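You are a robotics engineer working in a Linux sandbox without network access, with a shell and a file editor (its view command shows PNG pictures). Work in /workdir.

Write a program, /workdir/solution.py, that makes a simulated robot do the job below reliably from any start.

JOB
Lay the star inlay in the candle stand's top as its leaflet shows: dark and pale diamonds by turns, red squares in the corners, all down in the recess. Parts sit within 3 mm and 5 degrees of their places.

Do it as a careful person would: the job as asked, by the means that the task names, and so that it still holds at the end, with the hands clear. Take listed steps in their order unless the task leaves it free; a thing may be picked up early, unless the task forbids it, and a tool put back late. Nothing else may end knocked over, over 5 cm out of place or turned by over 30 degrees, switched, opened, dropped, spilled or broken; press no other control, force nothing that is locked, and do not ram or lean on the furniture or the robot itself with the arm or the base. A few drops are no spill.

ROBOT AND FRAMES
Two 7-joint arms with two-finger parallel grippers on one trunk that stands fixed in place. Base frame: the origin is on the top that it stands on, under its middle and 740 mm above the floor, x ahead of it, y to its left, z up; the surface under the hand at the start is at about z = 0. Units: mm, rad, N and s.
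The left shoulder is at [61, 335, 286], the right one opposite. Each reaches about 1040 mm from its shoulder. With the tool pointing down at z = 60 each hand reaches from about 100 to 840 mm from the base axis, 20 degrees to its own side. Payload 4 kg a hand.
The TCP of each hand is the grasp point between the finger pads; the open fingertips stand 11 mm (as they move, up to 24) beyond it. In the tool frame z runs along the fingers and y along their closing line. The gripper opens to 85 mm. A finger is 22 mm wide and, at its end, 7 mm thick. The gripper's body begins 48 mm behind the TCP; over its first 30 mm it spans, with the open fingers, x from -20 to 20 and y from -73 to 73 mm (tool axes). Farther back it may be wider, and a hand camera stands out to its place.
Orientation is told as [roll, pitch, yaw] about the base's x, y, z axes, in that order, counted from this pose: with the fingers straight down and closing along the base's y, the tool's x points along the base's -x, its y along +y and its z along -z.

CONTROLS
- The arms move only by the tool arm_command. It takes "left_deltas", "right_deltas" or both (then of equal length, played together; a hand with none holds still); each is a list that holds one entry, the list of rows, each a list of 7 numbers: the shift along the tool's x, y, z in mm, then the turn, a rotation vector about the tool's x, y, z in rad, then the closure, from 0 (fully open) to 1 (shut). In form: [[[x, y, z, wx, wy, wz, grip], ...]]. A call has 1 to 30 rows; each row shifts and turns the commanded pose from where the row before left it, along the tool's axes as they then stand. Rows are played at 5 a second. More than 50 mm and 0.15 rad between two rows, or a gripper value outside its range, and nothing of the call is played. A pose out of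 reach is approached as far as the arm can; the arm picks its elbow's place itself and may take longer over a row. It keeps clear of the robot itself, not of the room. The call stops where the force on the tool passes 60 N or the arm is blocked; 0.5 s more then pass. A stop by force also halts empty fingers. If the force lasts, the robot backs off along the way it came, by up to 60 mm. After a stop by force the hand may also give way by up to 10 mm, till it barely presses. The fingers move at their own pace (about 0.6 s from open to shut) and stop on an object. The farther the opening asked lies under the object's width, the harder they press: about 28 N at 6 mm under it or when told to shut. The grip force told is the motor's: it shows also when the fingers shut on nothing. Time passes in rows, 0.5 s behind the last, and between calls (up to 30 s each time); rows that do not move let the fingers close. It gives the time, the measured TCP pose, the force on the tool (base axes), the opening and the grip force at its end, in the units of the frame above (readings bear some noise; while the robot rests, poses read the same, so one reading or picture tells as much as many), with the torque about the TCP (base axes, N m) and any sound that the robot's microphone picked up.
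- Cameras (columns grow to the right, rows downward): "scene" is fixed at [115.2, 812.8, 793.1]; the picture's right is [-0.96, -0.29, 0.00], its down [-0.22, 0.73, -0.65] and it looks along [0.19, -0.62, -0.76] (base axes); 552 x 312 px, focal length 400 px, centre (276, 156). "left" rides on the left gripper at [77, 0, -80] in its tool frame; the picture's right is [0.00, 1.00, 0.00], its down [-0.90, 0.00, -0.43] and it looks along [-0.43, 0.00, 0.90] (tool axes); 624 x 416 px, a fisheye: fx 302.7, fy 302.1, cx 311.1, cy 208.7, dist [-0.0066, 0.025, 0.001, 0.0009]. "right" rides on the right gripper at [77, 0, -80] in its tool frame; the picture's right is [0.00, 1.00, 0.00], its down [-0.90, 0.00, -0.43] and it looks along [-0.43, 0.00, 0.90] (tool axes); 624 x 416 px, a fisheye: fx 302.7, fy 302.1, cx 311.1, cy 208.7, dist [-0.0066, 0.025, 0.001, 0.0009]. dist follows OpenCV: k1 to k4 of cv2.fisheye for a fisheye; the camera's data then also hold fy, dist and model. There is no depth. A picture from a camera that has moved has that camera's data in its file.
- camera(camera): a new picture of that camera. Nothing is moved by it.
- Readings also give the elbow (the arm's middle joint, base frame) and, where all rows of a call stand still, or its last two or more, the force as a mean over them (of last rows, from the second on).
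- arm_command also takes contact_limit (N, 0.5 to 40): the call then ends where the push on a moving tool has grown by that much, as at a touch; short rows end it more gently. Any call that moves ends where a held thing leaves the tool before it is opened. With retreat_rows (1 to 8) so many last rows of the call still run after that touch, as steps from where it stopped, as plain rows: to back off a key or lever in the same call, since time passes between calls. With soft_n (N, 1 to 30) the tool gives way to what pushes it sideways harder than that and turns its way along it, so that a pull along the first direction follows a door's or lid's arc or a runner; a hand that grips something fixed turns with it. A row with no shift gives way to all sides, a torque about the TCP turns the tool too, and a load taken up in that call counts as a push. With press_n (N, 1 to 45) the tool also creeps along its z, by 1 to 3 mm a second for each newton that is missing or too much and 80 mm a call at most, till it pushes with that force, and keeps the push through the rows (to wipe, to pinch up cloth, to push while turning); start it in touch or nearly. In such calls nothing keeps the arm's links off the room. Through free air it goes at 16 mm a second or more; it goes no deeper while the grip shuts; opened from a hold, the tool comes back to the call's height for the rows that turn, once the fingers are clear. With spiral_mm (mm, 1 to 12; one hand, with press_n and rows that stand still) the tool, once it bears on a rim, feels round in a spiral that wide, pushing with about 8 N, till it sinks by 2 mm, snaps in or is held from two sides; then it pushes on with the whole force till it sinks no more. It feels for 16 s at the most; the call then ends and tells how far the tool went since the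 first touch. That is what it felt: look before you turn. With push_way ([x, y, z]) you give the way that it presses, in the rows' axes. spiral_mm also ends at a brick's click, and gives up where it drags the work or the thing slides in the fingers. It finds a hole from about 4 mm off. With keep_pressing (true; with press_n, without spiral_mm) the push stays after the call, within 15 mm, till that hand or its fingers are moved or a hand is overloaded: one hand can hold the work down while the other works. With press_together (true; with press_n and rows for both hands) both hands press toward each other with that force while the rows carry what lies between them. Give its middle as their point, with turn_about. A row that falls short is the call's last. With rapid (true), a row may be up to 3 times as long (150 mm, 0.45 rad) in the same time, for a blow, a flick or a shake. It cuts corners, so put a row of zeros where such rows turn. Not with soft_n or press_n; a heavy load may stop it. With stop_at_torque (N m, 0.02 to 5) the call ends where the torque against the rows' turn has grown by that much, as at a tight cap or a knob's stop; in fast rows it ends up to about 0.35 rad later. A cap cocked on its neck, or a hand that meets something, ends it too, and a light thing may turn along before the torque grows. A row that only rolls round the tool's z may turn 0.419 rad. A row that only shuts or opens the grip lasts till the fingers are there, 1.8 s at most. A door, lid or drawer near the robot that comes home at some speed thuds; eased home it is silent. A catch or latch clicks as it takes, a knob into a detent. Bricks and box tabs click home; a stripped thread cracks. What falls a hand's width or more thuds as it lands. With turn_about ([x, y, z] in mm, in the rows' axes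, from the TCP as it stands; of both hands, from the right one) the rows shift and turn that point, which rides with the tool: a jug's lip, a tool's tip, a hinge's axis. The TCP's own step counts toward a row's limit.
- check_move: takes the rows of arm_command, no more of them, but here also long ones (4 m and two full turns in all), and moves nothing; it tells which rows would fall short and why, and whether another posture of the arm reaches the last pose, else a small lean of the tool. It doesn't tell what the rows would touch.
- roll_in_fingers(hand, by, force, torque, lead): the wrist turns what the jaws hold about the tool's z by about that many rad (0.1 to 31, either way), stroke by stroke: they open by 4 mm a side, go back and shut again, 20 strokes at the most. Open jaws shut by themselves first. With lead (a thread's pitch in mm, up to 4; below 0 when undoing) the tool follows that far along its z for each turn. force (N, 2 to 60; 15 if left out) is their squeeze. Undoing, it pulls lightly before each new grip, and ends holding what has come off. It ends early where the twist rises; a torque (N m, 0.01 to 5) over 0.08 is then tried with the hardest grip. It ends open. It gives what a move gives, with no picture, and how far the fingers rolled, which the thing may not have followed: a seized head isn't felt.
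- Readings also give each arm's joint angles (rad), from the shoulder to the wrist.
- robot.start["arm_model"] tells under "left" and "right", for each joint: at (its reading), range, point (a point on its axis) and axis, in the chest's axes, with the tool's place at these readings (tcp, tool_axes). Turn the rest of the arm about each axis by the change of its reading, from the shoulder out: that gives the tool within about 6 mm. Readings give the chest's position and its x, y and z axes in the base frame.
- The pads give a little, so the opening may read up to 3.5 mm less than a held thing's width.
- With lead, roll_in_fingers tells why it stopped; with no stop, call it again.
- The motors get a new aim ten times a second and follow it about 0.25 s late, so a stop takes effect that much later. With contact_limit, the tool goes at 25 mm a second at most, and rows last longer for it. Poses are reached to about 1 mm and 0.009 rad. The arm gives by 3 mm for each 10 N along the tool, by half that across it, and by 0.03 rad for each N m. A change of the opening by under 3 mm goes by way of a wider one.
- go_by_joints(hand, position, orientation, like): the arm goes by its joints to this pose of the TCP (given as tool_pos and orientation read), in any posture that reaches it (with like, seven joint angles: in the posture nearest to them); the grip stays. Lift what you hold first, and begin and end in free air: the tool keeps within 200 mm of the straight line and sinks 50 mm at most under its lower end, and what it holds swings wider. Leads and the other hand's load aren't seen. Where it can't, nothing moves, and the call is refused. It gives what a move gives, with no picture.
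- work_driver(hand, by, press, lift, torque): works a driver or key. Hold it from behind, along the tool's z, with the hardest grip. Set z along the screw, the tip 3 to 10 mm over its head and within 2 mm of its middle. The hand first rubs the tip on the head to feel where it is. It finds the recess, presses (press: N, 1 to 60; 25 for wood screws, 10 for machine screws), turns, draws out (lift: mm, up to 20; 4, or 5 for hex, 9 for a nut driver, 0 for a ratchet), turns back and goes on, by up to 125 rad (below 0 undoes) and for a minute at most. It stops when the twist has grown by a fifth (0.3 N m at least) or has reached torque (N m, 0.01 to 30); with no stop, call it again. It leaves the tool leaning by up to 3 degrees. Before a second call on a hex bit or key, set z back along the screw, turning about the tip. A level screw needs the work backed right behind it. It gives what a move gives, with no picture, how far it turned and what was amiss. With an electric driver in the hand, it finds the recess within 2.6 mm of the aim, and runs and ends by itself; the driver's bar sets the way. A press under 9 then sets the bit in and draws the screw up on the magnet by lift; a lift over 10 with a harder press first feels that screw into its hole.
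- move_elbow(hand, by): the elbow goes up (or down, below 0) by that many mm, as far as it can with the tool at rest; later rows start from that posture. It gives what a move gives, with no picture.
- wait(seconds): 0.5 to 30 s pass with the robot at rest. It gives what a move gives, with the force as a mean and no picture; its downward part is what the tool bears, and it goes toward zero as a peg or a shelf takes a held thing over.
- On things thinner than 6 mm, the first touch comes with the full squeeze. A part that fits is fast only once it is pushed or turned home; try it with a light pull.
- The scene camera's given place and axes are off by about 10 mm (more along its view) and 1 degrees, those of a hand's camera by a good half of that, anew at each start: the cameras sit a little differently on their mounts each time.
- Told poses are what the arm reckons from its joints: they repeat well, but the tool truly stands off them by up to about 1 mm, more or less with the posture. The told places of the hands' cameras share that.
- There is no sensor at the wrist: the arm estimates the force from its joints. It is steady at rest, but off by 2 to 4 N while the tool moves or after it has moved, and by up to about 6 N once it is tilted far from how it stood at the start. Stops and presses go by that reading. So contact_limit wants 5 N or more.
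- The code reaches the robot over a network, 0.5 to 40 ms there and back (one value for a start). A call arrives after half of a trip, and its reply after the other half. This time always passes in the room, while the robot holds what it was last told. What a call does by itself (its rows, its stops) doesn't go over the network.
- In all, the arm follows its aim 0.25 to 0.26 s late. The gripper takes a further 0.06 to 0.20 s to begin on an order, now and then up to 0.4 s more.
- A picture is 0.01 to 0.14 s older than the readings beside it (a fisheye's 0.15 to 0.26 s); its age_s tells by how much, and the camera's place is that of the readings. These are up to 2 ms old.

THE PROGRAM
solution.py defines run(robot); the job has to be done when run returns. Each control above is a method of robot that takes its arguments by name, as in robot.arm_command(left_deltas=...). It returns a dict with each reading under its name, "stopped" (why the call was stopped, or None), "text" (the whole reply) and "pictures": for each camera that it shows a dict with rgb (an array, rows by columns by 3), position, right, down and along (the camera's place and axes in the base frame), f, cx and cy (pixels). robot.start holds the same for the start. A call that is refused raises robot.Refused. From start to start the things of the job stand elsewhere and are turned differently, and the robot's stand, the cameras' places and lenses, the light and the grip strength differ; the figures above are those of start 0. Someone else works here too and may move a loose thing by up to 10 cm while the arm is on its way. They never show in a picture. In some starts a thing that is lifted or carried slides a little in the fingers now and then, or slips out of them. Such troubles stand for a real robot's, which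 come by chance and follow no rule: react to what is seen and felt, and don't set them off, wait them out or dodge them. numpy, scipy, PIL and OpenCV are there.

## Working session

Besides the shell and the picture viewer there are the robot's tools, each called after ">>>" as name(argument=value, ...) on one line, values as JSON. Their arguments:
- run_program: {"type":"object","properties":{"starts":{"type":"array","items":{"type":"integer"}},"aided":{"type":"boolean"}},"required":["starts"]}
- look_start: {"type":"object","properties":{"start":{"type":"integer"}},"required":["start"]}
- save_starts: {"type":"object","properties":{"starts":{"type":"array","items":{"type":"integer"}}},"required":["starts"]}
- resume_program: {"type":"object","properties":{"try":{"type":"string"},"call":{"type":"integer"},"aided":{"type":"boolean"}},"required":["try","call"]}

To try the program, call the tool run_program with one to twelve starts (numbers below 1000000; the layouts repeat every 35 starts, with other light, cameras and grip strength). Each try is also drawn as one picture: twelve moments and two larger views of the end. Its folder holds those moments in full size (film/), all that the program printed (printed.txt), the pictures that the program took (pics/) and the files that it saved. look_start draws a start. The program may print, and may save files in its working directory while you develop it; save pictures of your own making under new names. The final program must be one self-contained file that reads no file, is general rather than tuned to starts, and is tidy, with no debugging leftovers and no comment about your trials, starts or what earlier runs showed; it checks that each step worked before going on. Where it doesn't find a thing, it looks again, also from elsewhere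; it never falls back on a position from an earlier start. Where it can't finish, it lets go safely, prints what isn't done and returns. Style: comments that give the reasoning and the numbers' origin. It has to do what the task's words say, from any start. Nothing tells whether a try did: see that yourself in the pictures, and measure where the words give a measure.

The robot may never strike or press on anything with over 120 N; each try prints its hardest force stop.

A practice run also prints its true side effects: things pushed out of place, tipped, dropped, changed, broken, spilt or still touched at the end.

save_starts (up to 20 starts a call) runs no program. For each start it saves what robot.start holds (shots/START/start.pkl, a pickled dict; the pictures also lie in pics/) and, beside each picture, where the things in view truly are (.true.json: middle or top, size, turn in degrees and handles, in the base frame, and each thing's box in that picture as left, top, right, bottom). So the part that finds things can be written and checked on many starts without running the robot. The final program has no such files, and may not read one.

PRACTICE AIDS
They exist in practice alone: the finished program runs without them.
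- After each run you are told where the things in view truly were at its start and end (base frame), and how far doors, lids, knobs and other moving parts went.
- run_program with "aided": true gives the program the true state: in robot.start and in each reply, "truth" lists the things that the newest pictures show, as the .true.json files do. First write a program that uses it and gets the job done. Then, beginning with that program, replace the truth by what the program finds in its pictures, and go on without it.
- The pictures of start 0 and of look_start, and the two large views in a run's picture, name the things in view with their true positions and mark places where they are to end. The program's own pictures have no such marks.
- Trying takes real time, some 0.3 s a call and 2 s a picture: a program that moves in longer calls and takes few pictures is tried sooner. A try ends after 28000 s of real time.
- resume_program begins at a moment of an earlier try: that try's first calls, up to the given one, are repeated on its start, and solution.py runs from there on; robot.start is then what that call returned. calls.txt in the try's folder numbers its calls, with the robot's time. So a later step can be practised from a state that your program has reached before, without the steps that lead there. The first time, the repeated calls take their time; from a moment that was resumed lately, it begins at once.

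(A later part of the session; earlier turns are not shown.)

```bash
cd /workdir && wc -l dev/src/*.py && cat dev/src/a_geometry.py dev/src/b_vision.py
```

```text
   165 dev/src/a_geometry.py
   559 dev/src/b_vision.py
   115 dev/src/c_arm.py
   115 dev/src/d_hand.py
   160 dev/src/e_room.py
   148 dev/src/f_grips.py
   295 dev/src/g_work.py
   686 dev/src/h_job.py
  2243 total
import itertools

import cv2
import numpy as np
from scipy import ndimage, optimize
from scipy.spatial.transform import Rotation

# --------------------------------------------------------------------------------------
# Geometry. Lengths are in mm, angles in rad, poses are 4 x 4 matrices.
# --------------------------------------------------------------------------------------

UP = np.array([0.0, 0.0, 1.0])
TOOL_DOWN = np.diag([-1.0, 1.0, -1.0])      # the tool's axes at roll = pitch = yaw = 0


def pose(place=(0, 0, 0), axes=None):
    T = np.eye(4)
    T[:3, 3] = place
    if axes is not None:
        T[:3, :3] = axes
    return T


def turn(vector):
    return Rotation.from_rotvec(vector).as_matrix()


def flat_pose(x, y, z, yaw):
    return pose((x, y, z), turn(yaw * UP))


def inverse(T):
    return pose(-T[:3, :3].T @ T[:3, 3], T[:3, :3].T)


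def carry(T, points):
    return np.asarray(points, float) @ T[:3, :3].T + T[:3, 3]


def raised(T, by):
    return pose(by * UP) @ T


def nudged(T, step):
    """T shifted by step[:3] and turned by step[3:], both in its own axes."""
    return T @ pose(step[:3], turn(step[3:]))


def step_between(A, B):
    """The step that nudges A into B."""
    D = inverse(A) @ B
    return np.r_[D[:3, 3], Rotation.from_matrix(D[:3, :3]).as_rotvec()]


def yaw_of(T):
    return np.arctan2(T[1, 0], T[0, 0])


def tilt_of(T):
    return np.arccos(np.clip(T[2, 2], -1, 1))


def wrap(angle, period=2 * np.pi):
    return (angle + period / 2) % period - period / 2


def length(vectors):
    return np.linalg.norm(vectors, axis=-1)


def unit(vectors):
    return vectors / (length(vectors)[..., None] + 1e-12)


def fourfold(points):
    """The points and their copies after one, two and three quarter turns."""
    z = np.array([complex(*p) for p in points])
    z = np.concatenate([z * 1j ** k for k in range(4)])
    return np.c_[z.real, z.imag]


class Prism:
    """An upright convex prism. Its frame lies in the middle of its top face."""

    def __init__(self, corners, height, period=2 * np.pi):
        self.corners = np.array(corners, float)             # counter-clockwise
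        self.height = height
        self.period = period                                # the turn that maps it on itself
        sides = unit(np.roll(self.corners, -1, 0) - self.corners)
        self.normals = np.c_[sides[:, 1], -sides[:, 0]]
        self.offsets = (self.normals * self.corners).sum(1)

    def outside(self, points):
        """How far points (own frame) lie outside the outline, seen from above."""
        return (np.asarray(points)[..., :2] @ self.normals.T - self.offsets).max(-1)

    def outline(self, count, margin=0.0, z=0.0):
        """count points on each side, and the outward normals there."""
        return outline_points(self.corners, count, margin, z)

    def vertices(self):
        flat = np.c_[self.corners, np.zeros(len(self.corners))]
        return np.vstack([flat, flat - self.height * UP])

    def hides(self, T, eye, points, grow=0.0):
        """Which points the prism, standing at T, hides from the eye."""
        back = inverse(T)
        eye, points = carry(back, eye), carry(back, points)
        planes = np.vstack([np.c_[self.normals, np.zeros(len(self.normals))], UP, -UP])
        room = np.r_[self.offsets, 0, self.height] + grow - planes @ eye
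        rate = (points - eye) @ planes.T
        rate[np.abs(rate) < 1e-9] = 1e-9
        t = room / rate
        enters = np.where(rate < 0, t, 0).max(1)
        leaves = np.where(rate > 0, t, 1).min(1)
        return enters < np.minimum(leaves, 1)


def outline_points(corners, count, margin=0.0, z=0.0):
    ends = np.roll(corners, -1, 0)
    t = np.linspace(margin, 1 - margin, count)[None, :, None]
    points = (corners[:, None] * (1 - t) + ends[:, None] * t).reshape(-1, 2)
    sides = unit(ends - corners)
    normals = np.repeat(np.c_[sides[:, 1], -sides[:, 0], 0 * sides[:, 0]], count, 0)
    return np.c_[points, np.full(len(points), z)], normals


def block(x, y, height):
    """A box with these half widths."""
    return Prism([(x, -y), (x, y), (-x, y), (-x, -y)], height)


# The work, as measured in the hand cameras and by touch. The star is drawn on a grid of
# 45-degree rhombi; each part is cut a little under its cell, the recess a little over.
GRID = 42.0
PART_PLAY = 0.3
WALL_PLAY = 0.5
THICKNESS = 13.0
BEVEL = 0.8                                 # on the parts' upper and lower edges
RECESS_DEPTH = 5.0
RIM_HEIGHT = 24.0                           # above the bench: the top lies on a 3 mm pad
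HALF_DIAGONAL = GRID / np.sqrt(2)
EIGHTH = np.pi / 8

SQUARE_WIDTH = GRID - 2 * PART_PLAY
DIAMOND_WIDTH = HALF_DIAGONAL - 2 * PART_PLAY           # across two parallel sides
TIP, WAIST = DIAMOND_WIDTH / 2 / np.sin(EIGHTH), DIAMOND_WIDTH / 2 / np.cos(EIGHTH)
SQUARE = Prism(fourfold([(SQUARE_WIDTH / 2, SQUARE_WIDTH / 2)]), THICKNESS, np.pi / 2)
DIAMOND = Prism([(TIP, 0), (0, WAIST), (-TIP, 0), (0, -WAIST)], THICKNESS, np.pi)
SHAPE = {"red": SQUARE, "dark": DIAMOND, "pale": DIAMOND}
WIDTH = {"red": SQUARE_WIDTH, "dark": DIAMOND_WIDTH, "pale": DIAMOND_WIDTH}
NAME = {"red": "red square", "dark": "dark diamond", "pale": "pale diamond"}

TOP = Prism(fourfold([(115, 85), (85, 115)]), 21.0, np.pi / 2)
WALL = GRID + HALF_DIAGONAL + WALL_PLAY
SHOULDER = HALF_DIAGONAL + WALL_PLAY * (1 - np.sqrt(2))
RECESS = fourfold([(GRID + WALL_PLAY * np.sqrt(2), 0), (WALL, SHOULDER), (WALL, WALL),
                   (SHOULDER, WALL)])
LAID = THICKNESS - RECESS_DEPTH             # how far a laid part stands over the rim


def inside_recess(points):
    """How far points (the top's frame) lie inside the recess's wall."""
    x, y = np.abs(points[..., 0]), np.abs(points[..., 1])
    return np.minimum(WALL - np.maximum(x, y), (RECESS[0, 0] - np.abs(x - y)) / np.sqrt(2))


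# --------------------------------------------------------------------------------------
# Seeing
# --------------------------------------------------------------------------------------

# A tone is (log green, log red/green, log blue/green) less the same of the bench's green
# top, which takes out each camera's brightness and colour cast. Each surface's tones lie
# along a line, from how it looks in shade to how it looks with a lamp's sheen on it. The
# third entry is the spread round that line, which covers the grain and the arms' shadows.
TONES = {"bench": ((-0.45, 0.02, 0.0), (0.1, 0.0, 0.0), (0.38, 0.07, 0.085)),
         "pad": ((-0.95, 0.11, 0.15), (-0.55, 0.11, 0.15), (0.3, 0.13, 0.12)),
         "rim": ((-0.15, 0.47, -0.63), (0.35, 0.37, -0.38), (0.65, 0.11, 0.14)),
         "red": ((-0.95, 1.08, -0.32), (-0.3, 0.64, 0.04), (0.8, 0.16, 0.16)),
         "dark": ((-0.9, 0.46, -0.23), (-0.5, 0.29, 0.01), (0.55, 0.1, 0.11)),
         "pale": ((0.1, 0.19, -0.06), (0.8, 0.09, 0.01), (0.4, 0.09, 0.1))}
# The parts' sides lie in shade and take on the colour of what they stand on.
SIDE_TONES = {"red": ((-1.7, 0.9, -0.35), (-0.6, 0.95, -0.2), (0.7, 0.45, 0.35)),
              "dark": ((-1.7, 0.4, -0.3), (-0.7, 0.36, -0.2), (0.6, 0.22, 0.28)),
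              "pale": ((-0.8, 0.22, -0.2), (0.3, 0.16, -0.08), (0.5, 0.11, 0.16))}


def tone_of(rgb):
    logs = np.log(np.maximum(rgb, 0) + 4)
    return np.stack([logs[..., 1], logs[..., 0] - logs[..., 1], logs[..., 2] - logs[..., 1]], -1)


def likeness(tone, surface, tones=TONES):
    """Near 1 within the surface's spread, falling to 0 soon beyond it."""
    shade, sheen, spread = np.float32(tones[surface])
    off, line = (tone - shade) / spread, (sheen - shade) / spread
    along = off @ line
    share = np.clip(along / (line @ line), 0, 1)
    distance = np.einsum("...k,...k", off, off) - share * (2 * along - share * (line @ line))
    return 1 / (1 + distance * distance * distance)


def bench_tone_in(tone, before):
    """The bench is the least red of all large surfaces, under any colour cast. Where a picture
    shows too little of it, the tone from before stays."""
    tones = tone[::3, ::3].reshape(-1, 3)
    large = 0.04 * len(tones)
    tones = tones[(tones[:, 0] > 3.7) & (tones[:, 1] + tones[:, 2] < -0.05) & (tones[:, 2] < 0.15)]
    for red in np.arange(-0.45, before[1] + 0.03, 0.02):
        near = tones[np.abs(tones[:, 1] - red) < 0.035]
        if len(near) > large:
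            for _ in range(3):
                near = tones[np.abs(tones - np.median(near, 0))[:, 1:].max(1) < 0.06]
            if len(near) > large:
                return np.median(near, 0)
    return before


def fingertip(opening):
    """How far the fingertips stand beyond the TCP. They swing on 57 mm links, and that
    arc joins the told 24 mm (shut) and 11 mm (open)."""
    return -32.85 + np.sqrt(57.15 ** 2 - (opening / 2 - 5.87) ** 2)


def hand_blocks(opening):
    """The hand as its own camera sees it: pads, their holders, links and body."""
    tip = fingertip(opening)
    blocks = [(block(20, 75, 40), pose((0, 0, -62)))]
    for side in (-1, 1):
        for half_x, inner, outer, behind in ((11, 0, 7, 0), (7, 6, 15, 9), (13, 2, 22, 34),
                                             (20, 2, 34, 43), (20, 2, 48, 55)):
            blocks.append((block(half_x, (outer - inner) / 2, 38),
                           pose((0, side * (opening + inner + outer) / 2, tip - behind))))
    return blocks


class Lens:
    """A camera's optics and its place on its mount; calibration corrects both."""

    def __init__(self, picture, mount):
        self.told = np.array([picture["f"], picture.get("fy", picture["f"]),
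                              picture["cx"], picture["cy"]])
        self.dist = picture.get("dist")
        self.told_mount = mount
        self.bench_tone = np.float32([4.7, 0.25, -0.1])     # redder than any, till it is seen
        self.correct(np.zeros(10))

    def correct(self, change):
        """change: the mount's step, then focal scale, centre shift and extra distortion."""
        self.change = np.array(change)
        self.mount = nudged(self.told_mount, self.change[:6])
        self.focal = self.told[:2] * (1 + self.change[6])
        self.centre = self.told[2:] + self.change[7:9]

    def pixels(self, points):
        """Where points, given in the camera's axes, fall in the picture."""
        if self.dist is None:
            scale = 1 / np.maximum(points[..., 2], 1e-3)
        else:
            radius = np.hypot(points[..., 0], points[..., 1]) + 1e-9
            angle = np.arctan2(radius, points[..., 2])
            k, a = self.dist, angle * angle
            bend = k[0] + self.change[9] + a * (k[1] + a * (k[2] + a * k[3]))
            scale = angle * (1 + a * bend) / radius
        return points[..., :2] * scale[..., None] * self.focal + self.centre


def told_camera_pose(picture):
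    axes = np.array([picture["right"], picture["down"], picture["along"]], float).T
    return pose(picture["position"], Rotation.from_matrix(axes).as_matrix())


class View:
    """One picture, with the pose of the tool that carried the camera."""

    def __init__(self, picture, lens, opening=None):
        self.lens = lens
        self.tool = told_camera_pose(picture) @ inverse(lens.told_mount)
        self.rgb = np.asarray(picture["rgb"], np.float32)
        self.size = np.array(self.rgb.shape[1::-1])
        self.hand = [] if opening is None else [(shape, self.tool @ T)
                                                for shape, T in hand_blocks(opening)]
        tone = tone_of(cv2.GaussianBlur(self.rgb, (0, 0), 1.0))
        self.bench_tone = lens.bench_tone = bench_tone_in(tone, lens.bench_tone)
        self.tone = tone - self.bench_tone
        self.hand_mask = None

    @property
    def camera(self):
        return self.tool @ self.lens.mount

    def shift(self, by):
        """Corrects the pose that the picture was taken from."""
        self.tool = by @ self.tool
        self.hand = [(shape, by @ T) for shape, T in self.hand]

    def project(self, points):
        return self.lens.pixels(carry(inverse(self.camera), points))

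    def in_frame(self, pixels, border=4):
        # The fisheye's image circle ends about 335 px from the centre.
        return (((pixels >= border) & (pixels <= self.size - 1 - border)).all(-1)
                & (length(pixels - self.size / 2) < 325))

    def sees(self, points, others=()):
        """Which points are in sight. The hand counts as a bit larger than it is, as its model is
        rough, and other bodies as smaller by their bevels."""
        seen = self.in_frame(self.project(points))
        for bodies, grow in ((self.hand, 1.0), (others, -BEVEL)):
            for shape, T in bodies:
                seen &= ~shape.hides(T, self.camera[:3, 3], points, grow)
        return seen

    def unhidden(self, bodies=()):
        """A map of the pixels that neither the hand nor these bodies cover."""
        if self.hand_mask is None:
            self.hand_mask = self.covered(self.hand)
        return np.float32(~(self.hand_mask | self.covered(bodies)))

    def covered(self, bodies):
        """The mask of the pixels that these prisms cover."""
        mask = np.zeros(self.rgb.shape[:2], np.uint8)
        for shape, T in bodies:
            lower, upper = (carry(T, shape.outline(8, z=z)[0]) for z in (-shape.height, 0))
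            local = carry(inverse(self.camera), np.vstack([lower, (lower + upper) / 2, upper]))
            local = local[local[:, 2] > 0.25 * length(local)]
            if len(local) > 2:
                hull = cv2.convexHull(np.int32(np.round(self.lens.pixels(local))))
                cv2.fillConvexPoly(mask, hull, 1)
        return mask > 0

    def sample(self, image, pixels):
        grid = np.float32(pixels).reshape(len(pixels), -1, 2)
        values = cv2.remap(image, grid[..., 0], grid[..., 1], cv2.INTER_LINEAR)
        return values.reshape(pixels.shape[:-1] + image.shape[2:])


class Edges:
    """Points on a body's edges (own frame), with the direction in which its colour ends."""

    def __init__(self, surface, points, normals):
        self.surface, self.points, self.normals = surface, points, normals

    def where(self, keep):
        return Edges(self.surface, self.points[keep], self.normals[keep])

    def moved(self, T):
        return Edges(self.surface, carry(T, self.points), self.normals @ T[:3, :3].T)


def part_edges(view, kind, T, others, sunk=False, count=6, inner=True):
    """A part's visible edges: those of its top, and the lower ones of the sides in view,
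    unless it is sunk in the recess, whose wall may hide them. Without the inner ones, which
    a sheen on the face shifts by the bevel's width, only the silhouette is left."""
    upper, normals = SHAPE[kind].outline(count, 0.85 / count, z=-BEVEL)
    lower = upper - (THICKNESS - 2 * BEVEL) * UP
    facing = ((carry(inverse(T), view.camera[:3, 3]) - upper) * normals).sum(1) > 0
< truncated lines 368-453 >
..., np.int32(np.round((moves - offsets[0]) / PROFILE_STEP)), 1))
    score = np.vstack(scores).mean(0) - 0.01 * ((steps / np.maximum(spans, 1e-9)) ** 2).sum(1)
    return nudged(T, steps[score.argmax()])


def flat_spans(shift, swing):
    return shift, shift, 0, 0, 0, swing


EDGE_NOISE = 0.8            # px; generous, as the errors along one edge are not independent


class Fit:
    """A fitted pose, its standard deviations and the share of its edges that agree."""

    def __init__(self, T, spread=np.full(6, np.inf), support=0.0, count=0):
        self.T, self.spread, self.support, self.count = T, spread, support, count

    def good(self, support=0.6, within=1.0):
        return self.support >= support and self.count >= 8 and self.spread[:2].max() < within


def fit_pose(views, edges_at, guess, doubt, searches=()):
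    """Fits a body to its edges in the pictures. doubt holds the guess's six standard
    deviations; searches holds the six spans of each coarse search that comes first."""
    def sights_at(T):
        sights = [(view, edges_at(view, T)) for view in views]
        return [(view, edges) for view, edges in sights if len(edges.points) >= 4]

    T, prior = guess, np.diag(1 / np.array(doubt) ** 2)
    for spans in searches:
        sights = sights_at(T)
        if sights:
            T = search_pose(sights, T, spans)
    for reach in (4.0, 3.0, 2.0, 1.5):
        sights = sights_at(T)
        if not sights:
            return Fit(guess)
        found, across, clear = map(np.concatenate, zip(*[find_edges(*sight, T, reach) for sight in sights]))
        J = np.vstack([edge_jacobian(*sight, T) for sight in sights])
        for _ in range(4):
            at = np.vstack([view.project(carry(T, edges.points)) for view, edges in sights])
            miss = ((found - at) * across).sum(1)
            weight = clear / (1 + (miss / (0.4 * reach)) ** 2) / EDGE_NOISE ** 2
            normal = J.T @ (J * weight[:, None]) + prior
            T = nudged(T, np.linalg.solve(
                normal, J.T @ (weight * miss) - prior @ step_between(guess, T)))
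    agree = (clear > 0) & (np.abs(miss) < 1.0)
    return Fit(T, np.sqrt(np.diag(np.linalg.inv(normal))), agree.mean(), agree.sum())


def fit_part(views, kind, guess, doubt, others=(), searches=(), sunk=False):
    return fit_pose(views, lambda view, T: part_edges(view, kind, T, others, sunk), guess, doubt, searches)


def fit_top(view, guess, doubt, others=(), searches=()):
    return fit_pose([view], lambda view, T: top_edges(view, T, others), guess, doubt, searches)


def face_likeness(views, kind, T, others=()):
    """The share of a part's face that shows its colour; None if the face is hidden."""
    points = carry(T, np.vstack([share * SHAPE[kind].outline(3, 0.17)[0] for share in (0.3, 0.65)]))
    likes = np.concatenate([likeness(view.sample(view.tone, view.project(points)), kind)[view.sees(points, others)]
                            for view in views])
    return (likes > 0.3).mean() if len(likes) >= 8 else None


def shows_bench(view, spot, radius):
    """Whether what is in sight of the ground round a spot is bare."""
    points = spot + np.vstack([share * radius * block(1, 1, 0).outline(5, 0.1)[0] for share in (0.3, 0.65, 1)])
    tone = view.sample(view.tone, view.project(points))[view.sees(points)]
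    return (likeness(tone, "bench") + likeness(tone, "pad") < 0.2).sum() <= 0.25 * len(tone)


def colour_of(tone, kind):
    return np.maximum(likeness(tone, kind), likeness(tone, kind, SIDE_TONES))


def patch_match(view, unhidden, kind, T):
    """How well a part at T accounts for a patch of its colour: the share of that colour within
    its silhouette, times the share of the silhouette along which the tone changes, less twice
    the colour's share in a band round it. None if too little of it shows."""
    hull = cv2.convexHull(np.float32(view.project(carry(T, SHAPE[kind].vertices()))))[:, 0]
    sides = np.roll(hull, -1, 0) - hull
    ends = np.r_[0, np.cumsum(length(sides))]
    run = np.linspace(0, ends[-1], 48, endpoint=False)
    side = np.searchsorted(ends, run, "right") - 1
    border = hull[side] + unit(sides[side]) * (run - ends[side])[:, None]
    outward = unit(sides[side]) @ [[0, -1], [1, 0]]
    middle, per_mm = border.mean(0), view.lens.focal[0] / length((T - view.camera)[:3, 3])
    pixels = np.vstack([middle + np.multiply.outer((0.3, 0.55, 0.8), border - middle),
                        border + np.multiply.outer(2 + per_mm * np.array([1.5, 3, 5]), outward)])
    seen = view.in_frame(pixels, 1) & (view.sample(unhidden, pixels) > 0.9)
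    if (seen[2] & seen[3]).mean() < 0.35 or not seen[4:].any():
        return None
    tone = view.sample(view.tone, pixels)
    within = np.minimum(1, colour_of(tone[:3][seen[:3]], kind) / 0.5).mean()
    beyond = np.minimum(1, likeness(tone[3:][seen[3:]], kind) / 0.5).mean()
    change = np.minimum(1, (((tone[2] - tone[3]) / (0.4, 0.2, 0.25)) ** 2).sum(1))[seen[2] & seen[3]].mean()
    return within * change - 2 * beyond


class Hold:
    """How a part sits in the fingers: T, in the tool's frame. It is measured while the part still
    lies where it was gripped, since one picture can't tell height from distance. The pads square
    it up and centre it; across is where they hold the parts' middles, if that is known yet."""

    def __init__(self, view, kind, lying, across):
        def silhouette(view, frame):
            return part_edges(view, kind, frame @ part, (), count=12, inner=False).moved(part)

        # The fit's frame is level and in the part's middle, with its y along the closing line.
        closing = unit(view.tool[:3, 1] * (1, 1, 0))
        frame = pose(lying[:3, 3], np.c_[np.cross(closing, UP), closing, UP])
        frame[:3, 3] += closing * ((across or 0) - carry(inverse(view.tool), lying[:3, 3])[1])
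        side = max(SHAPE[kind].normals, key=lambda normal: lying[:3, :2] @ normal @ closing)
        part = flat_pose(0, 0, 0, np.pi / 2 - np.arctan2(side[1], side[0]))
        play = 1.0 if across is None else 0.2
        fit = fit_pose([view], silhouette, frame, (1.5, play, 0.1, 0.002, 0.002, 0.005),
                       [(2.5, play, 0, 0, 0, 0)])
        self.frame, self.measured = inverse(view.tool) @ fit.T, fit.good(0.4, 1.0)
        self.T = self.frame @ part
        edges = silhouette(view, fit.T)
        self.crosswise = edges.where(np.abs(edges.normals[:, 0]) > 0.4)

    def kept(self, view):
        """The share of the edges across the fingers that are still on their pixels. A slide
        of 1 mm moves them all off; shadows and parts of their own colour hide about half."""
        if len(self.crosswise.points) < 8:
            return 1.0
        frame = view.tool @ self.frame
        found, _, clear = find_edges(view, self.crosswise, frame, 2.0)
        return ((clear > 0) & (length(found - view.project(carry(frame, self.crosswise.points))) < 1.6)).mean()


def calibrate(lens, views, tops):
    """Finds the camera's true place on the hand and its optics from pictures of the top, taken
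    with the hand turned differently; tops holds its fit in each. Gives the top's one true
    pose, and by how many mm the pictures still disagree at worst."""
    # The spreads: the mount and the arm's poses as the robot's data sheet has them, the
    # optics within 2 %, and the top level on its pad.
    spread = np.r_[6, 6, 6, 0.012, 0.012, 0.012, 0.02, 5, 5, 0.02, 20, 20, 0.3, 0.002, 0.002, 0.05,
                   np.tile([0.3, 0.3, 0.3, 0.001, 0.001, 0.001], len(views))]
    level = flat_pose(*tops[0][:2, 3], RIM_HEIGHT, yaw_of(tops[0]))
    values = np.r_[lens.change, np.zeros(len(spread) - 10)]

    def misses(values):
        lens.correct(values[:10])
        top, out = nudged(level, values[10:16]), [values / spread]
        for view, slip, (points, found, across, weight) in zip(views, values[16:].reshape(-1, 6), matches):
            camera = nudged(view.tool, slip) @ lens.mount
            miss = ((found - lens.pixels(carry(inverse(camera) @ top, points))) * across).sum(1)
            out.append(miss * weight)
        return np.concatenate(out)

    for _ in range(2):
        matches = []
        for view, T in zip(views, tops):
            edges = top_edges(view, T, ())
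            found, across, clear = find_edges(view, edges, T, 2.0)
            miss = ((found - view.project(carry(T, edges.points))) * across).sum(1)
            weight = np.sqrt(clear / (1 + (miss / 0.6) ** 2)) / EDGE_NOISE
            matches.append((edges.points, found, across, weight))
        values = optimize.least_squares(misses, values, x_scale=spread).x
        lens.correct(values[:10])
        top = nudged(level, values[10:16])
        tops = [fit_top(view, top, (2, 2, 2, 0.01, 0.01, 0.01)).T for view in views]
    return top, length(values[16:].reshape(-1, 6)[:, :3]).max()


class Overhead:
    """A picture redrawn as seen from straight above, for a given height of each place."""

    def __init__(self, view, middle, half, cell, height, known=()):
        steps = cell * np.arange(-int(half / cell), int(half / cell) + 1)
        xy = np.stack(np.meshgrid(middle[0] + steps, middle[1] + steps, indexing="ij"), -1)
        self.cell = cell
        self.points = np.dstack([xy, np.broadcast_to(height(xy), xy.shape[:2])])
        pixels = view.project(self.points)
        self.seen = np.float32(view.in_frame(pixels, 1) & (view.sample(view.unhidden(known), pixels) == 1))
        self.tone = view.sample(view.tone, pixels)

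    def map_of(self, surface):
        return likeness(self.tone, surface) * self.seen

    def stencil(self, radius, yaw):
        """The cells within a radius, in the frame of a body that is turned by yaw."""
        steps = self.cell * np.arange(-int(radius / self.cell), int(radius / self.cell) + 1)
        return np.stack(np.meshgrid(steps, steps, indexing="ij"), -1) @ turn(yaw * UP)[:2, :2]

    @staticmethod
    def mean(values, stencil):
        return cv2.filter2D(values, -1, np.float32(stencil / stencil.sum()),
                            borderType=cv2.BORDER_CONSTANT)


def spot_top(view):
    """A score and a rough pose for the top: its ring of yellow wood, with bench or pad
    round it (the leaflet's drawings of it have paper round them)."""
    plan = Overhead(view, (300, 200), 700, 5.0, lambda xy: RIM_HEIGHT)
    rim, ground = plan.map_of("rim"), plan.map_of("bench") + plan.map_of("pad")
    best = 0.0, None
    for yaw in np.radians(np.arange(-45, 45, 3.0)):
        cells = plan.stencil(175, yaw)
        out, sunk = TOP.outside(cells), inside_recess(cells)
        score = ((plan.mean(rim, (out < 0) & (sunk < 0)) - 0.6 * plan.mean(rim, sunk > 0)
                  - plan.mean(rim, (out > 0) & (out < 25)))
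                 * np.minimum(1, 2.5 * plan.mean(ground, (out > 10) & (out < 30))))
        at = np.unravel_index(score.argmax(), score.shape)
        if score[at] > best[0]:
            best = score[at], flat_pose(*plan.points[at], yaw)
    return best


def spot_parts(view, top, least=0.55):
    """Rough poses of parts: patches of a part's colour and outline, on the top or with
    bench round them. The plan is drawn at half a part's height over whatever it lies on."""
    def on_top(xy):
        return TOP.outside((xy - top[:2, 3]) @ top[:2, :2]) < 0

    eye = view.camera[:3, 3]
    # Beyond 55 degrees from straight down the sides blur the outline too much.
    plan = Overhead(view, eye, min(1.45 * eye[2], 520), 2.0,
                    lambda xy: THICKNESS / 2 + RIM_HEIGHT * on_top(xy))
    ground = np.minimum(1, plan.map_of("bench") + plan.map_of("pad") + on_top(plan.points[..., :2]))
    radius = length(plan.stencil(52, 0))
    grounded = plan.mean(ground, (radius > 36) & (radius < 50)) > 0.45
    spots = []
    for kind, shape in SHAPE.items():
        colour, yaws, scores = plan.map_of(kind), np.arange(0, shape.period, np.pi / 24), []
        for yaw in yaws:
            out = shape.outside(plan.stencil(52, yaw))
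            scores.append(plan.mean(colour, out < -1) - plan.mean(colour, (out > 3) & (out < 9)))
        score = np.max(scores, 0) * grounded
        peaks = (score > least) & (score == ndimage.maximum_filter(score, 13))
        for i, j in zip(*np.nonzero(peaks)):
            yaw = yaws[np.argmax([s[i, j] for s in scores])]
            spots.append((kind, flat_pose(*(plan.points[i, j] + THICKNESS / 2 * UP), yaw)))
    return spots


def standing_pose(kind, x, y, z, yaw, lean):
    """The pose of a part that stands on one of its sides, by the place of its centre."""
    side = np.r_[SHAPE[kind].normals[0], 0]
    on_edge = np.array([np.cross(side, UP), UP, -side])
    return flat_pose(x, y, z, yaw) @ pose(axes=turn((lean, 0, 0)) @ on_edge) @ pose(THICKNESS / 2 * UP)


def mean_match(sights, kind, T):
    """patch_match over pairs of a picture and its unhidden pixels; it takes two to tell a pose."""
    matches = [each for each in (patch_match(*sight, kind, T) for sight in sights) if each is not None]
    return np.mean(matches) if len(matches) > 1 else -1.0


def fit_standing(views, kind, place, radius, ground, known):
    """The best match and pose for a part that stands on edge near a place, among the patches of its
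    colour that known bodies don't account for. ground gives the height that it may stand on."""
    sights = [(view, view.unhidden(known)) for view in views]

    def match(values):
        # It has to rest on something: from the recess's floor up to a laid part's face.
        T = standing_pose(kind, *values)
        lift = carry(T, SHAPE[kind].vertices())[:, 2].min() - ground(values[:2])
        return mean_match(sights, kind, T) - 0.05 * values[4] ** 2 - 0.03 * max(0, -RECESS_DEPTH - lift, lift - LAID)

    # At the height of the part's centre, the patches of all pictures overlap.
    plans = [Overhead(view, place, radius, 2.0, lambda xy: ground(xy) + WIDTH[kind] / 2, known) for view in views]
    colour = (sum(colour_of(plan.tone, kind) * plan.seen for plan in plans)
              / np.maximum(sum(plan.seen for plan in plans), 2))
    colour = cv2.GaussianBlur(np.float32(colour), (0, 0), 2.5)
    peaks = (colour > 0.4) & (colour == ndimage.maximum_filter(colour, 11))
    guesses = [max((np.r_[centre, yaw, 0] for yaw in np.arange(0, 6.2, np.pi / 12)), key=match)
               for centre in plans[0].points[peaks][np.argsort(-colour[peaks])[:8]]]
    best = -1.0, None
    for guess in sorted(guesses, key=match)[-3:]:
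        for turned in (guess, guess + (0, 0, 0, np.pi, 0)):
            simplex = turned + np.vstack([np.zeros(5), np.diag((5, 5, 4, 0.2, 0.2))])
            result = optimize.minimize(lambda values: -match(values), turned, method="Nelder-Mead",
                                       options={"initial_simplex": simplex, "maxfev": 120})
            if -result.fun > best[0]:
                best = -result.fun, standing_pose(kind, *result.x)
    return best
```

```bash
cd /workdir && cat dev/src/c_arm.py dev/src/d_hand.py
```

```text
# --------------------------------------------------------------------------------------
# The arms' shape. The robot keeps clear of itself but not of the room, and parts lie close
# to its feet, so postures and ways are chosen here. All of it works on stacks of postures.
# --------------------------------------------------------------------------------------

def about(axis, angles):
    """The rotations by these angles about one unit axis."""
    K = np.cross(np.eye(3), axis)
    angles = np.asarray(angles, float)[..., None, None]
    return np.eye(3) + np.sin(angles) * K + (1 - np.cos(angles)) * (K @ K)


def about_z_y(first, second):
    return about(UP, first) @ about((0, 1, 0), second)


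def z_y_z_angles(R, small):
    """R as turns about z, y and z; of the two answers, the one whose angle number `small`
    stays within a quarter turn."""
    angles = np.stack([np.arctan2(R[:, 1, 2], R[:, 0, 2]), np.arccos(np.clip(R[:, 2, 2], -1, 1)),
                       np.arctan2(R[:, 2, 1], -R[:, 2, 0])], 1)
    other = wrap(angles * (1, -1, 1) + (np.pi, 0, np.pi))
    return np.where(np.abs(angles[:, [small]]) > np.pi / 2, other, angles)


def hand_balls(opening):
    """Balls (x, y, z, radius; tool frame) round the fingers, knuckles, body and cameras."""
    balls = [(0, 0, -70, 36), (0, 0, -118, 41), (-34, 0, -95, 25), (48, 0, -92, 26),
             (78, 0, -92, 26), (0, 0, -165, 42), (0, 0, -210, 42), (0, 0, -255, 46)]
    for side in (-1, 1):
        balls += [(0, side * (opening / 2 + 5), fingertip(opening) - 13, 13),
                  (0, side * (opening / 2 + 10), -14, 17), (0, side * (opening / 5 + 36), -34, 18),
                  (0, side * 48, -62, 23), (50, side * 26, -147, 27)]
    return np.array(balls, float)


class Chain:
    """One arm's joints, from the robot's own model of it."""

    def __init__(self, model, chest):
        self.low, self.high = np.array(model["range"]).T
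        self.points = carry(chest, model["point"])
        self.axes = unit(np.array(model["axis"]) @ chest[:3, :3].T)
        # The model is told in the start posture. Turned back to all joints at zero, the arm
        # stands straight up, and its axes lie along z and y by turns.
        back = self.frames(-np.array([model["at"]]))[0]
        self.points = np.array([carry(T, p) for T, p in zip(back, self.points)])
        self.axes = np.array([T[:3, :3] @ a for T, a in zip(back, self.axes)])
        tool_axes = Rotation.from_matrix(np.array(model["tool_axes"]).T).as_matrix()
        self.tool = back[6] @ chest @ pose(model["tcp"], tool_axes)
        self.signs = np.sign(self.axes[:, 1] + self.axes[:, 2])
        self.shoulder = np.r_[self.points[0, :2], self.points[1, 2]]
        self.upper, self.fore, self.hand = np.diff(np.r_[self.points[[1, 3, 5], 2], self.tool[2, 3]])

    def frames(self, q):
        """For each posture and joint, how the link behind that joint has moved."""
        T, frames = np.eye(4), []
        for axis, point, angles in zip(self.axes, self.points, q.T):
            motion = np.tile(np.eye(4), (len(q), 1, 1))
            motion[:, :3, :3] = about(axis, angles)
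            motion[:, :3, 3] = point - motion[:, :3, :3] @ point
            T = T @ motion
            frames.append(T)
        return np.stack(frames, 1)

    def tool_pose(self, q):
        return self.frames(np.atleast_2d(q))[:, 6] @ self.tool

    def layout(self, q):
        """The tool poses, the joints' points, and the Jacobians (turns count 300 mm a rad)."""
        frames = self.frames(q)
        tool = frames[:, 6] @ self.tool
        axes = np.einsum("njab,jb->nja", frames[..., :3, :3], self.axes)
        points = np.einsum("njab,jb->nja", frames[..., :3, :3], self.points) + frames[..., :3, 3]
        J = np.concatenate([np.cross(axes, tool[:, None, :3, 3] - points), 300 * axes], 2)
        return tool, points, J.transpose(0, 2, 1)

    def solve(self, targets, swivels):
        """Postures for tool poses, with the elbow swivelled out of its highest place by these
        angles, and what each costs: infinite out of reach, high near stops and singularities."""
        reach = targets[:, :3, 3] - self.hand * targets[:, :3, 2] - self.shoulder
        span = length(reach)
        bend = np.arccos(np.clip((span ** 2 - self.upper ** 2 - self.fore ** 2)
                                 / (2 * self.upper * self.fore), -1, 0.99))
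        lean = np.arctan2(self.fore * np.sin(bend), self.upper + self.fore * np.cos(bend))
        upper = (about_z_y(np.arctan2(reach[:, 1], reach[:, 0]), np.arccos(reach[:, 2] / span))
                 @ about_z_y(swivels, -lean))
        fore = upper @ about((0, 1, 0), bend)
        wrist = fore.transpose(0, 2, 1) @ targets[:, :3, :3] @ self.tool[:3, :3].T
        q = np.c_[z_y_z_angles(upper, 2), bend, z_y_z_angles(wrist, 0)] * self.signs
        # That ideal arm lacks the links' few mm of offset; Newton steps take them up.
        for _ in range(4):
            tool, _, J = self.layout(q)
            twist = np.cross(tool[:, :3, :3], targets[:, :3, :3], axis=1).sum(2) / 2
            miss = np.c_[targets[:, :3, 3] - tool[:, :3, 3], 300 * twist]
            stiffness = J @ J.transpose(0, 2, 1)
            q += (J.transpose(0, 2, 1)
                  @ np.linalg.solve(stiffness + 50 * np.eye(6), miss[..., None]))[..., 0]
        q = wrap(q)
        spare = np.minimum(q - self.low, self.high - q)
        weakest = np.sqrt(np.abs(np.linalg.eigvalsh(stiffness)[:, 0]))      # mm a rad
        cost = (swivels ** 2 + 0.2 * q[:, 4] ** 2 + (np.maximum(0, 1 - weakest / 110) * 2.5) ** 2
                + ((np.maximum(0, 1 - spare / (0.3, 0.3, 0.3, 0.15, 0.3, 0.3, 0.45)) * 2) ** 2).sum(1))
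        return q, np.where((length(miss) < 1.5) & (spare.min(1) > 0.03), cost, np.inf)

    def balls(self, q, opening):
        """The middles and radii of balls round the hand and, after them, the links."""
        tool, points, _ = self.layout(q)
        hand = hand_balls(opening)
        middles = [np.einsum("nab,kb->nka", tool[:, :3, :3], hand[:, :3]) + tool[:, None, :3, 3]]
        for near, far, shares in ((5, 3, np.linspace(0, 1, 6)), (3, 1, np.linspace(0.15, 0.6, 4))):
            middles.append(points[:, [near]] + shares[:, None] * (points[:, [far]] - points[:, [near]]))
        return np.concatenate(middles, 1), np.r_[hand[:, 3], np.full(10, 54.0)]


# --------------------------------------------------------------------------------------
# Moving one hand
# --------------------------------------------------------------------------------------

class Trouble(Exception):
    """A step did not work out; the job looks again and goes on from what it then sees."""


class NoWay(Trouble):
    """A move was not even begun."""


FULL_OPENING = 85.0
TOUCH = 6.0                 # N; the force reading wanders by up to 4 N while the tool moves
HOP = np.array([0.5, 0.4, 0.5, 0.5, 0.9, 0.6, 1.7])     # rad; go_by_joints takes these straight


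class Hand:
    """One arm with its gripper and camera. Rows count from the commanded pose, the aim."""

    def __init__(self, robot, side):
        self.robot, self.side, self.reading = robot, side, robot.start
        self.bias = np.eye(4)
        chest = pose(robot.start["chest position"], np.array(robot.start["chest axes"]).T)
        self.chain = Chain(robot.start["arm_model"][side], chest)
        picture = robot.start["pictures"][side]
        self.lens = Lens(picture, inverse(self.pose) @ told_camera_pose(picture))
        self.aim, self.closure = self.pose, 1 - min(self.opening / FULL_OPENING, 1)
        self.calibrated = self.settled = False

    @property
    def pose(self):
        axes = Rotation.from_euler("xyz", self.reading[self.side + "_orientation"]).as_matrix()
        return pose(self.reading[self.side + "_tool_pos"], axes @ TOOL_DOWN) @ self.bias

    @property
    def joints(self):
        return np.array(self.reading[self.side + "_joint angles"])

    @property
    def opening(self):
        return self.reading[self.side + "_width"]

    def play(self, steps, **options):
        """Plays rows; True if they all ran. After a stop the aim is where the tool stands."""
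        rows = [[*map(float, step), float(self.closure)] for step in steps]
        for first in range(0, len(rows), 30):
            self.reading = self.robot.arm_command(
                **{self.side + "_deltas": [rows[first:first + 30]]}, **options)
            self.settled = not np.any(steps[-2:])
            if self.reading["stopped"]:
                self.aim, self.settled = self.pose, False
                return False
        return True

    def glide(self, *targets, pace=20.0, feel=False, rest=False):
        """Goes in straight lines through the targets, pace mm a row; with feel, only till
        it touches something. With rest it then stands still long enough for a picture."""
        steps = []
        for target in targets:
            whole = step_between(self.aim, target)
            count = int(np.ceil(max(length(whole[:3]) / pace, length(whole[3:]) / 0.1, 0.5)))
            for row in range(count):
                steps.append(np.r_[turn(-whole[3:] * row / count) @ whole[:3], whole[3:]] / count)
            self.aim = target
        steps += [np.zeros(6)] * (3 * rest)
        return self.play(steps, **({"contact_limit": TOUCH} if feel else {}))

    def open_to(self, opening):
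        self.closure = np.clip(1 - opening / FULL_OPENING, 0, 1)
        self.play([np.zeros(6)])
        # Now and then the gripper begins late, so the fingers get time till they stand still.
        for _ in range(4):
            before = self.opening
            if abs(before - opening) < 1.5:
                break
            self.play([np.zeros(6)] * 2)
            if abs(self.opening - before) < 0.5:
                break

    def follow(self, postures):
        """Goes by the joints through these postures, in hops short enough to be straight."""
        start = self.joints
        for goal in postures:
            count = int(np.ceil(max((np.abs(goal - start) / HOP).max(), 0.5)))
            for q in np.linspace(start, goal, count + 1)[1:]:
                self.hop(q)
            start = goal

    def hop(self, q):
        target = self.chain.tool_pose(q)[0]
        angles = Rotation.from_matrix(target[:3, :3] @ TOOL_DOWN).as_euler("xyz")
        try:
            self.reading = self.robot.go_by_joints(hand=self.side, position=target[:3, 3].tolist(),
                                                   orientation=angles.tolist(), like=q.tolist())
        except self.robot.Refused as refusal:
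            raise NoWay(f"the {self.side} arm refused a move: {refusal}")
        self.aim, self.settled = target @ self.bias, False
        if self.reading["stopped"]:
            self.aim = self.pose
            raise Trouble(f"the {self.side} arm was stopped: {self.reading['stopped']}")

    def look(self):
        """A picture from this hand. It lags the readings, so the hand has to be at rest. The tool's
        reading strays from the camera's told place by up to 1 mm with the posture. All else is
        measured from the camera, so from here on the reading is corrected to agree with it."""
        if not self.settled:
            self.play([np.zeros(6)] * 2)
        view = View(self.robot.camera(camera=self.side)["pictures"][self.side], self.lens, self.opening)
        aim, self.bias = self.aim @ inverse(self.bias), np.eye(4)
        self.bias = inverse(self.pose) @ view.tool
        self.aim = aim @ self.bias
        return view
```

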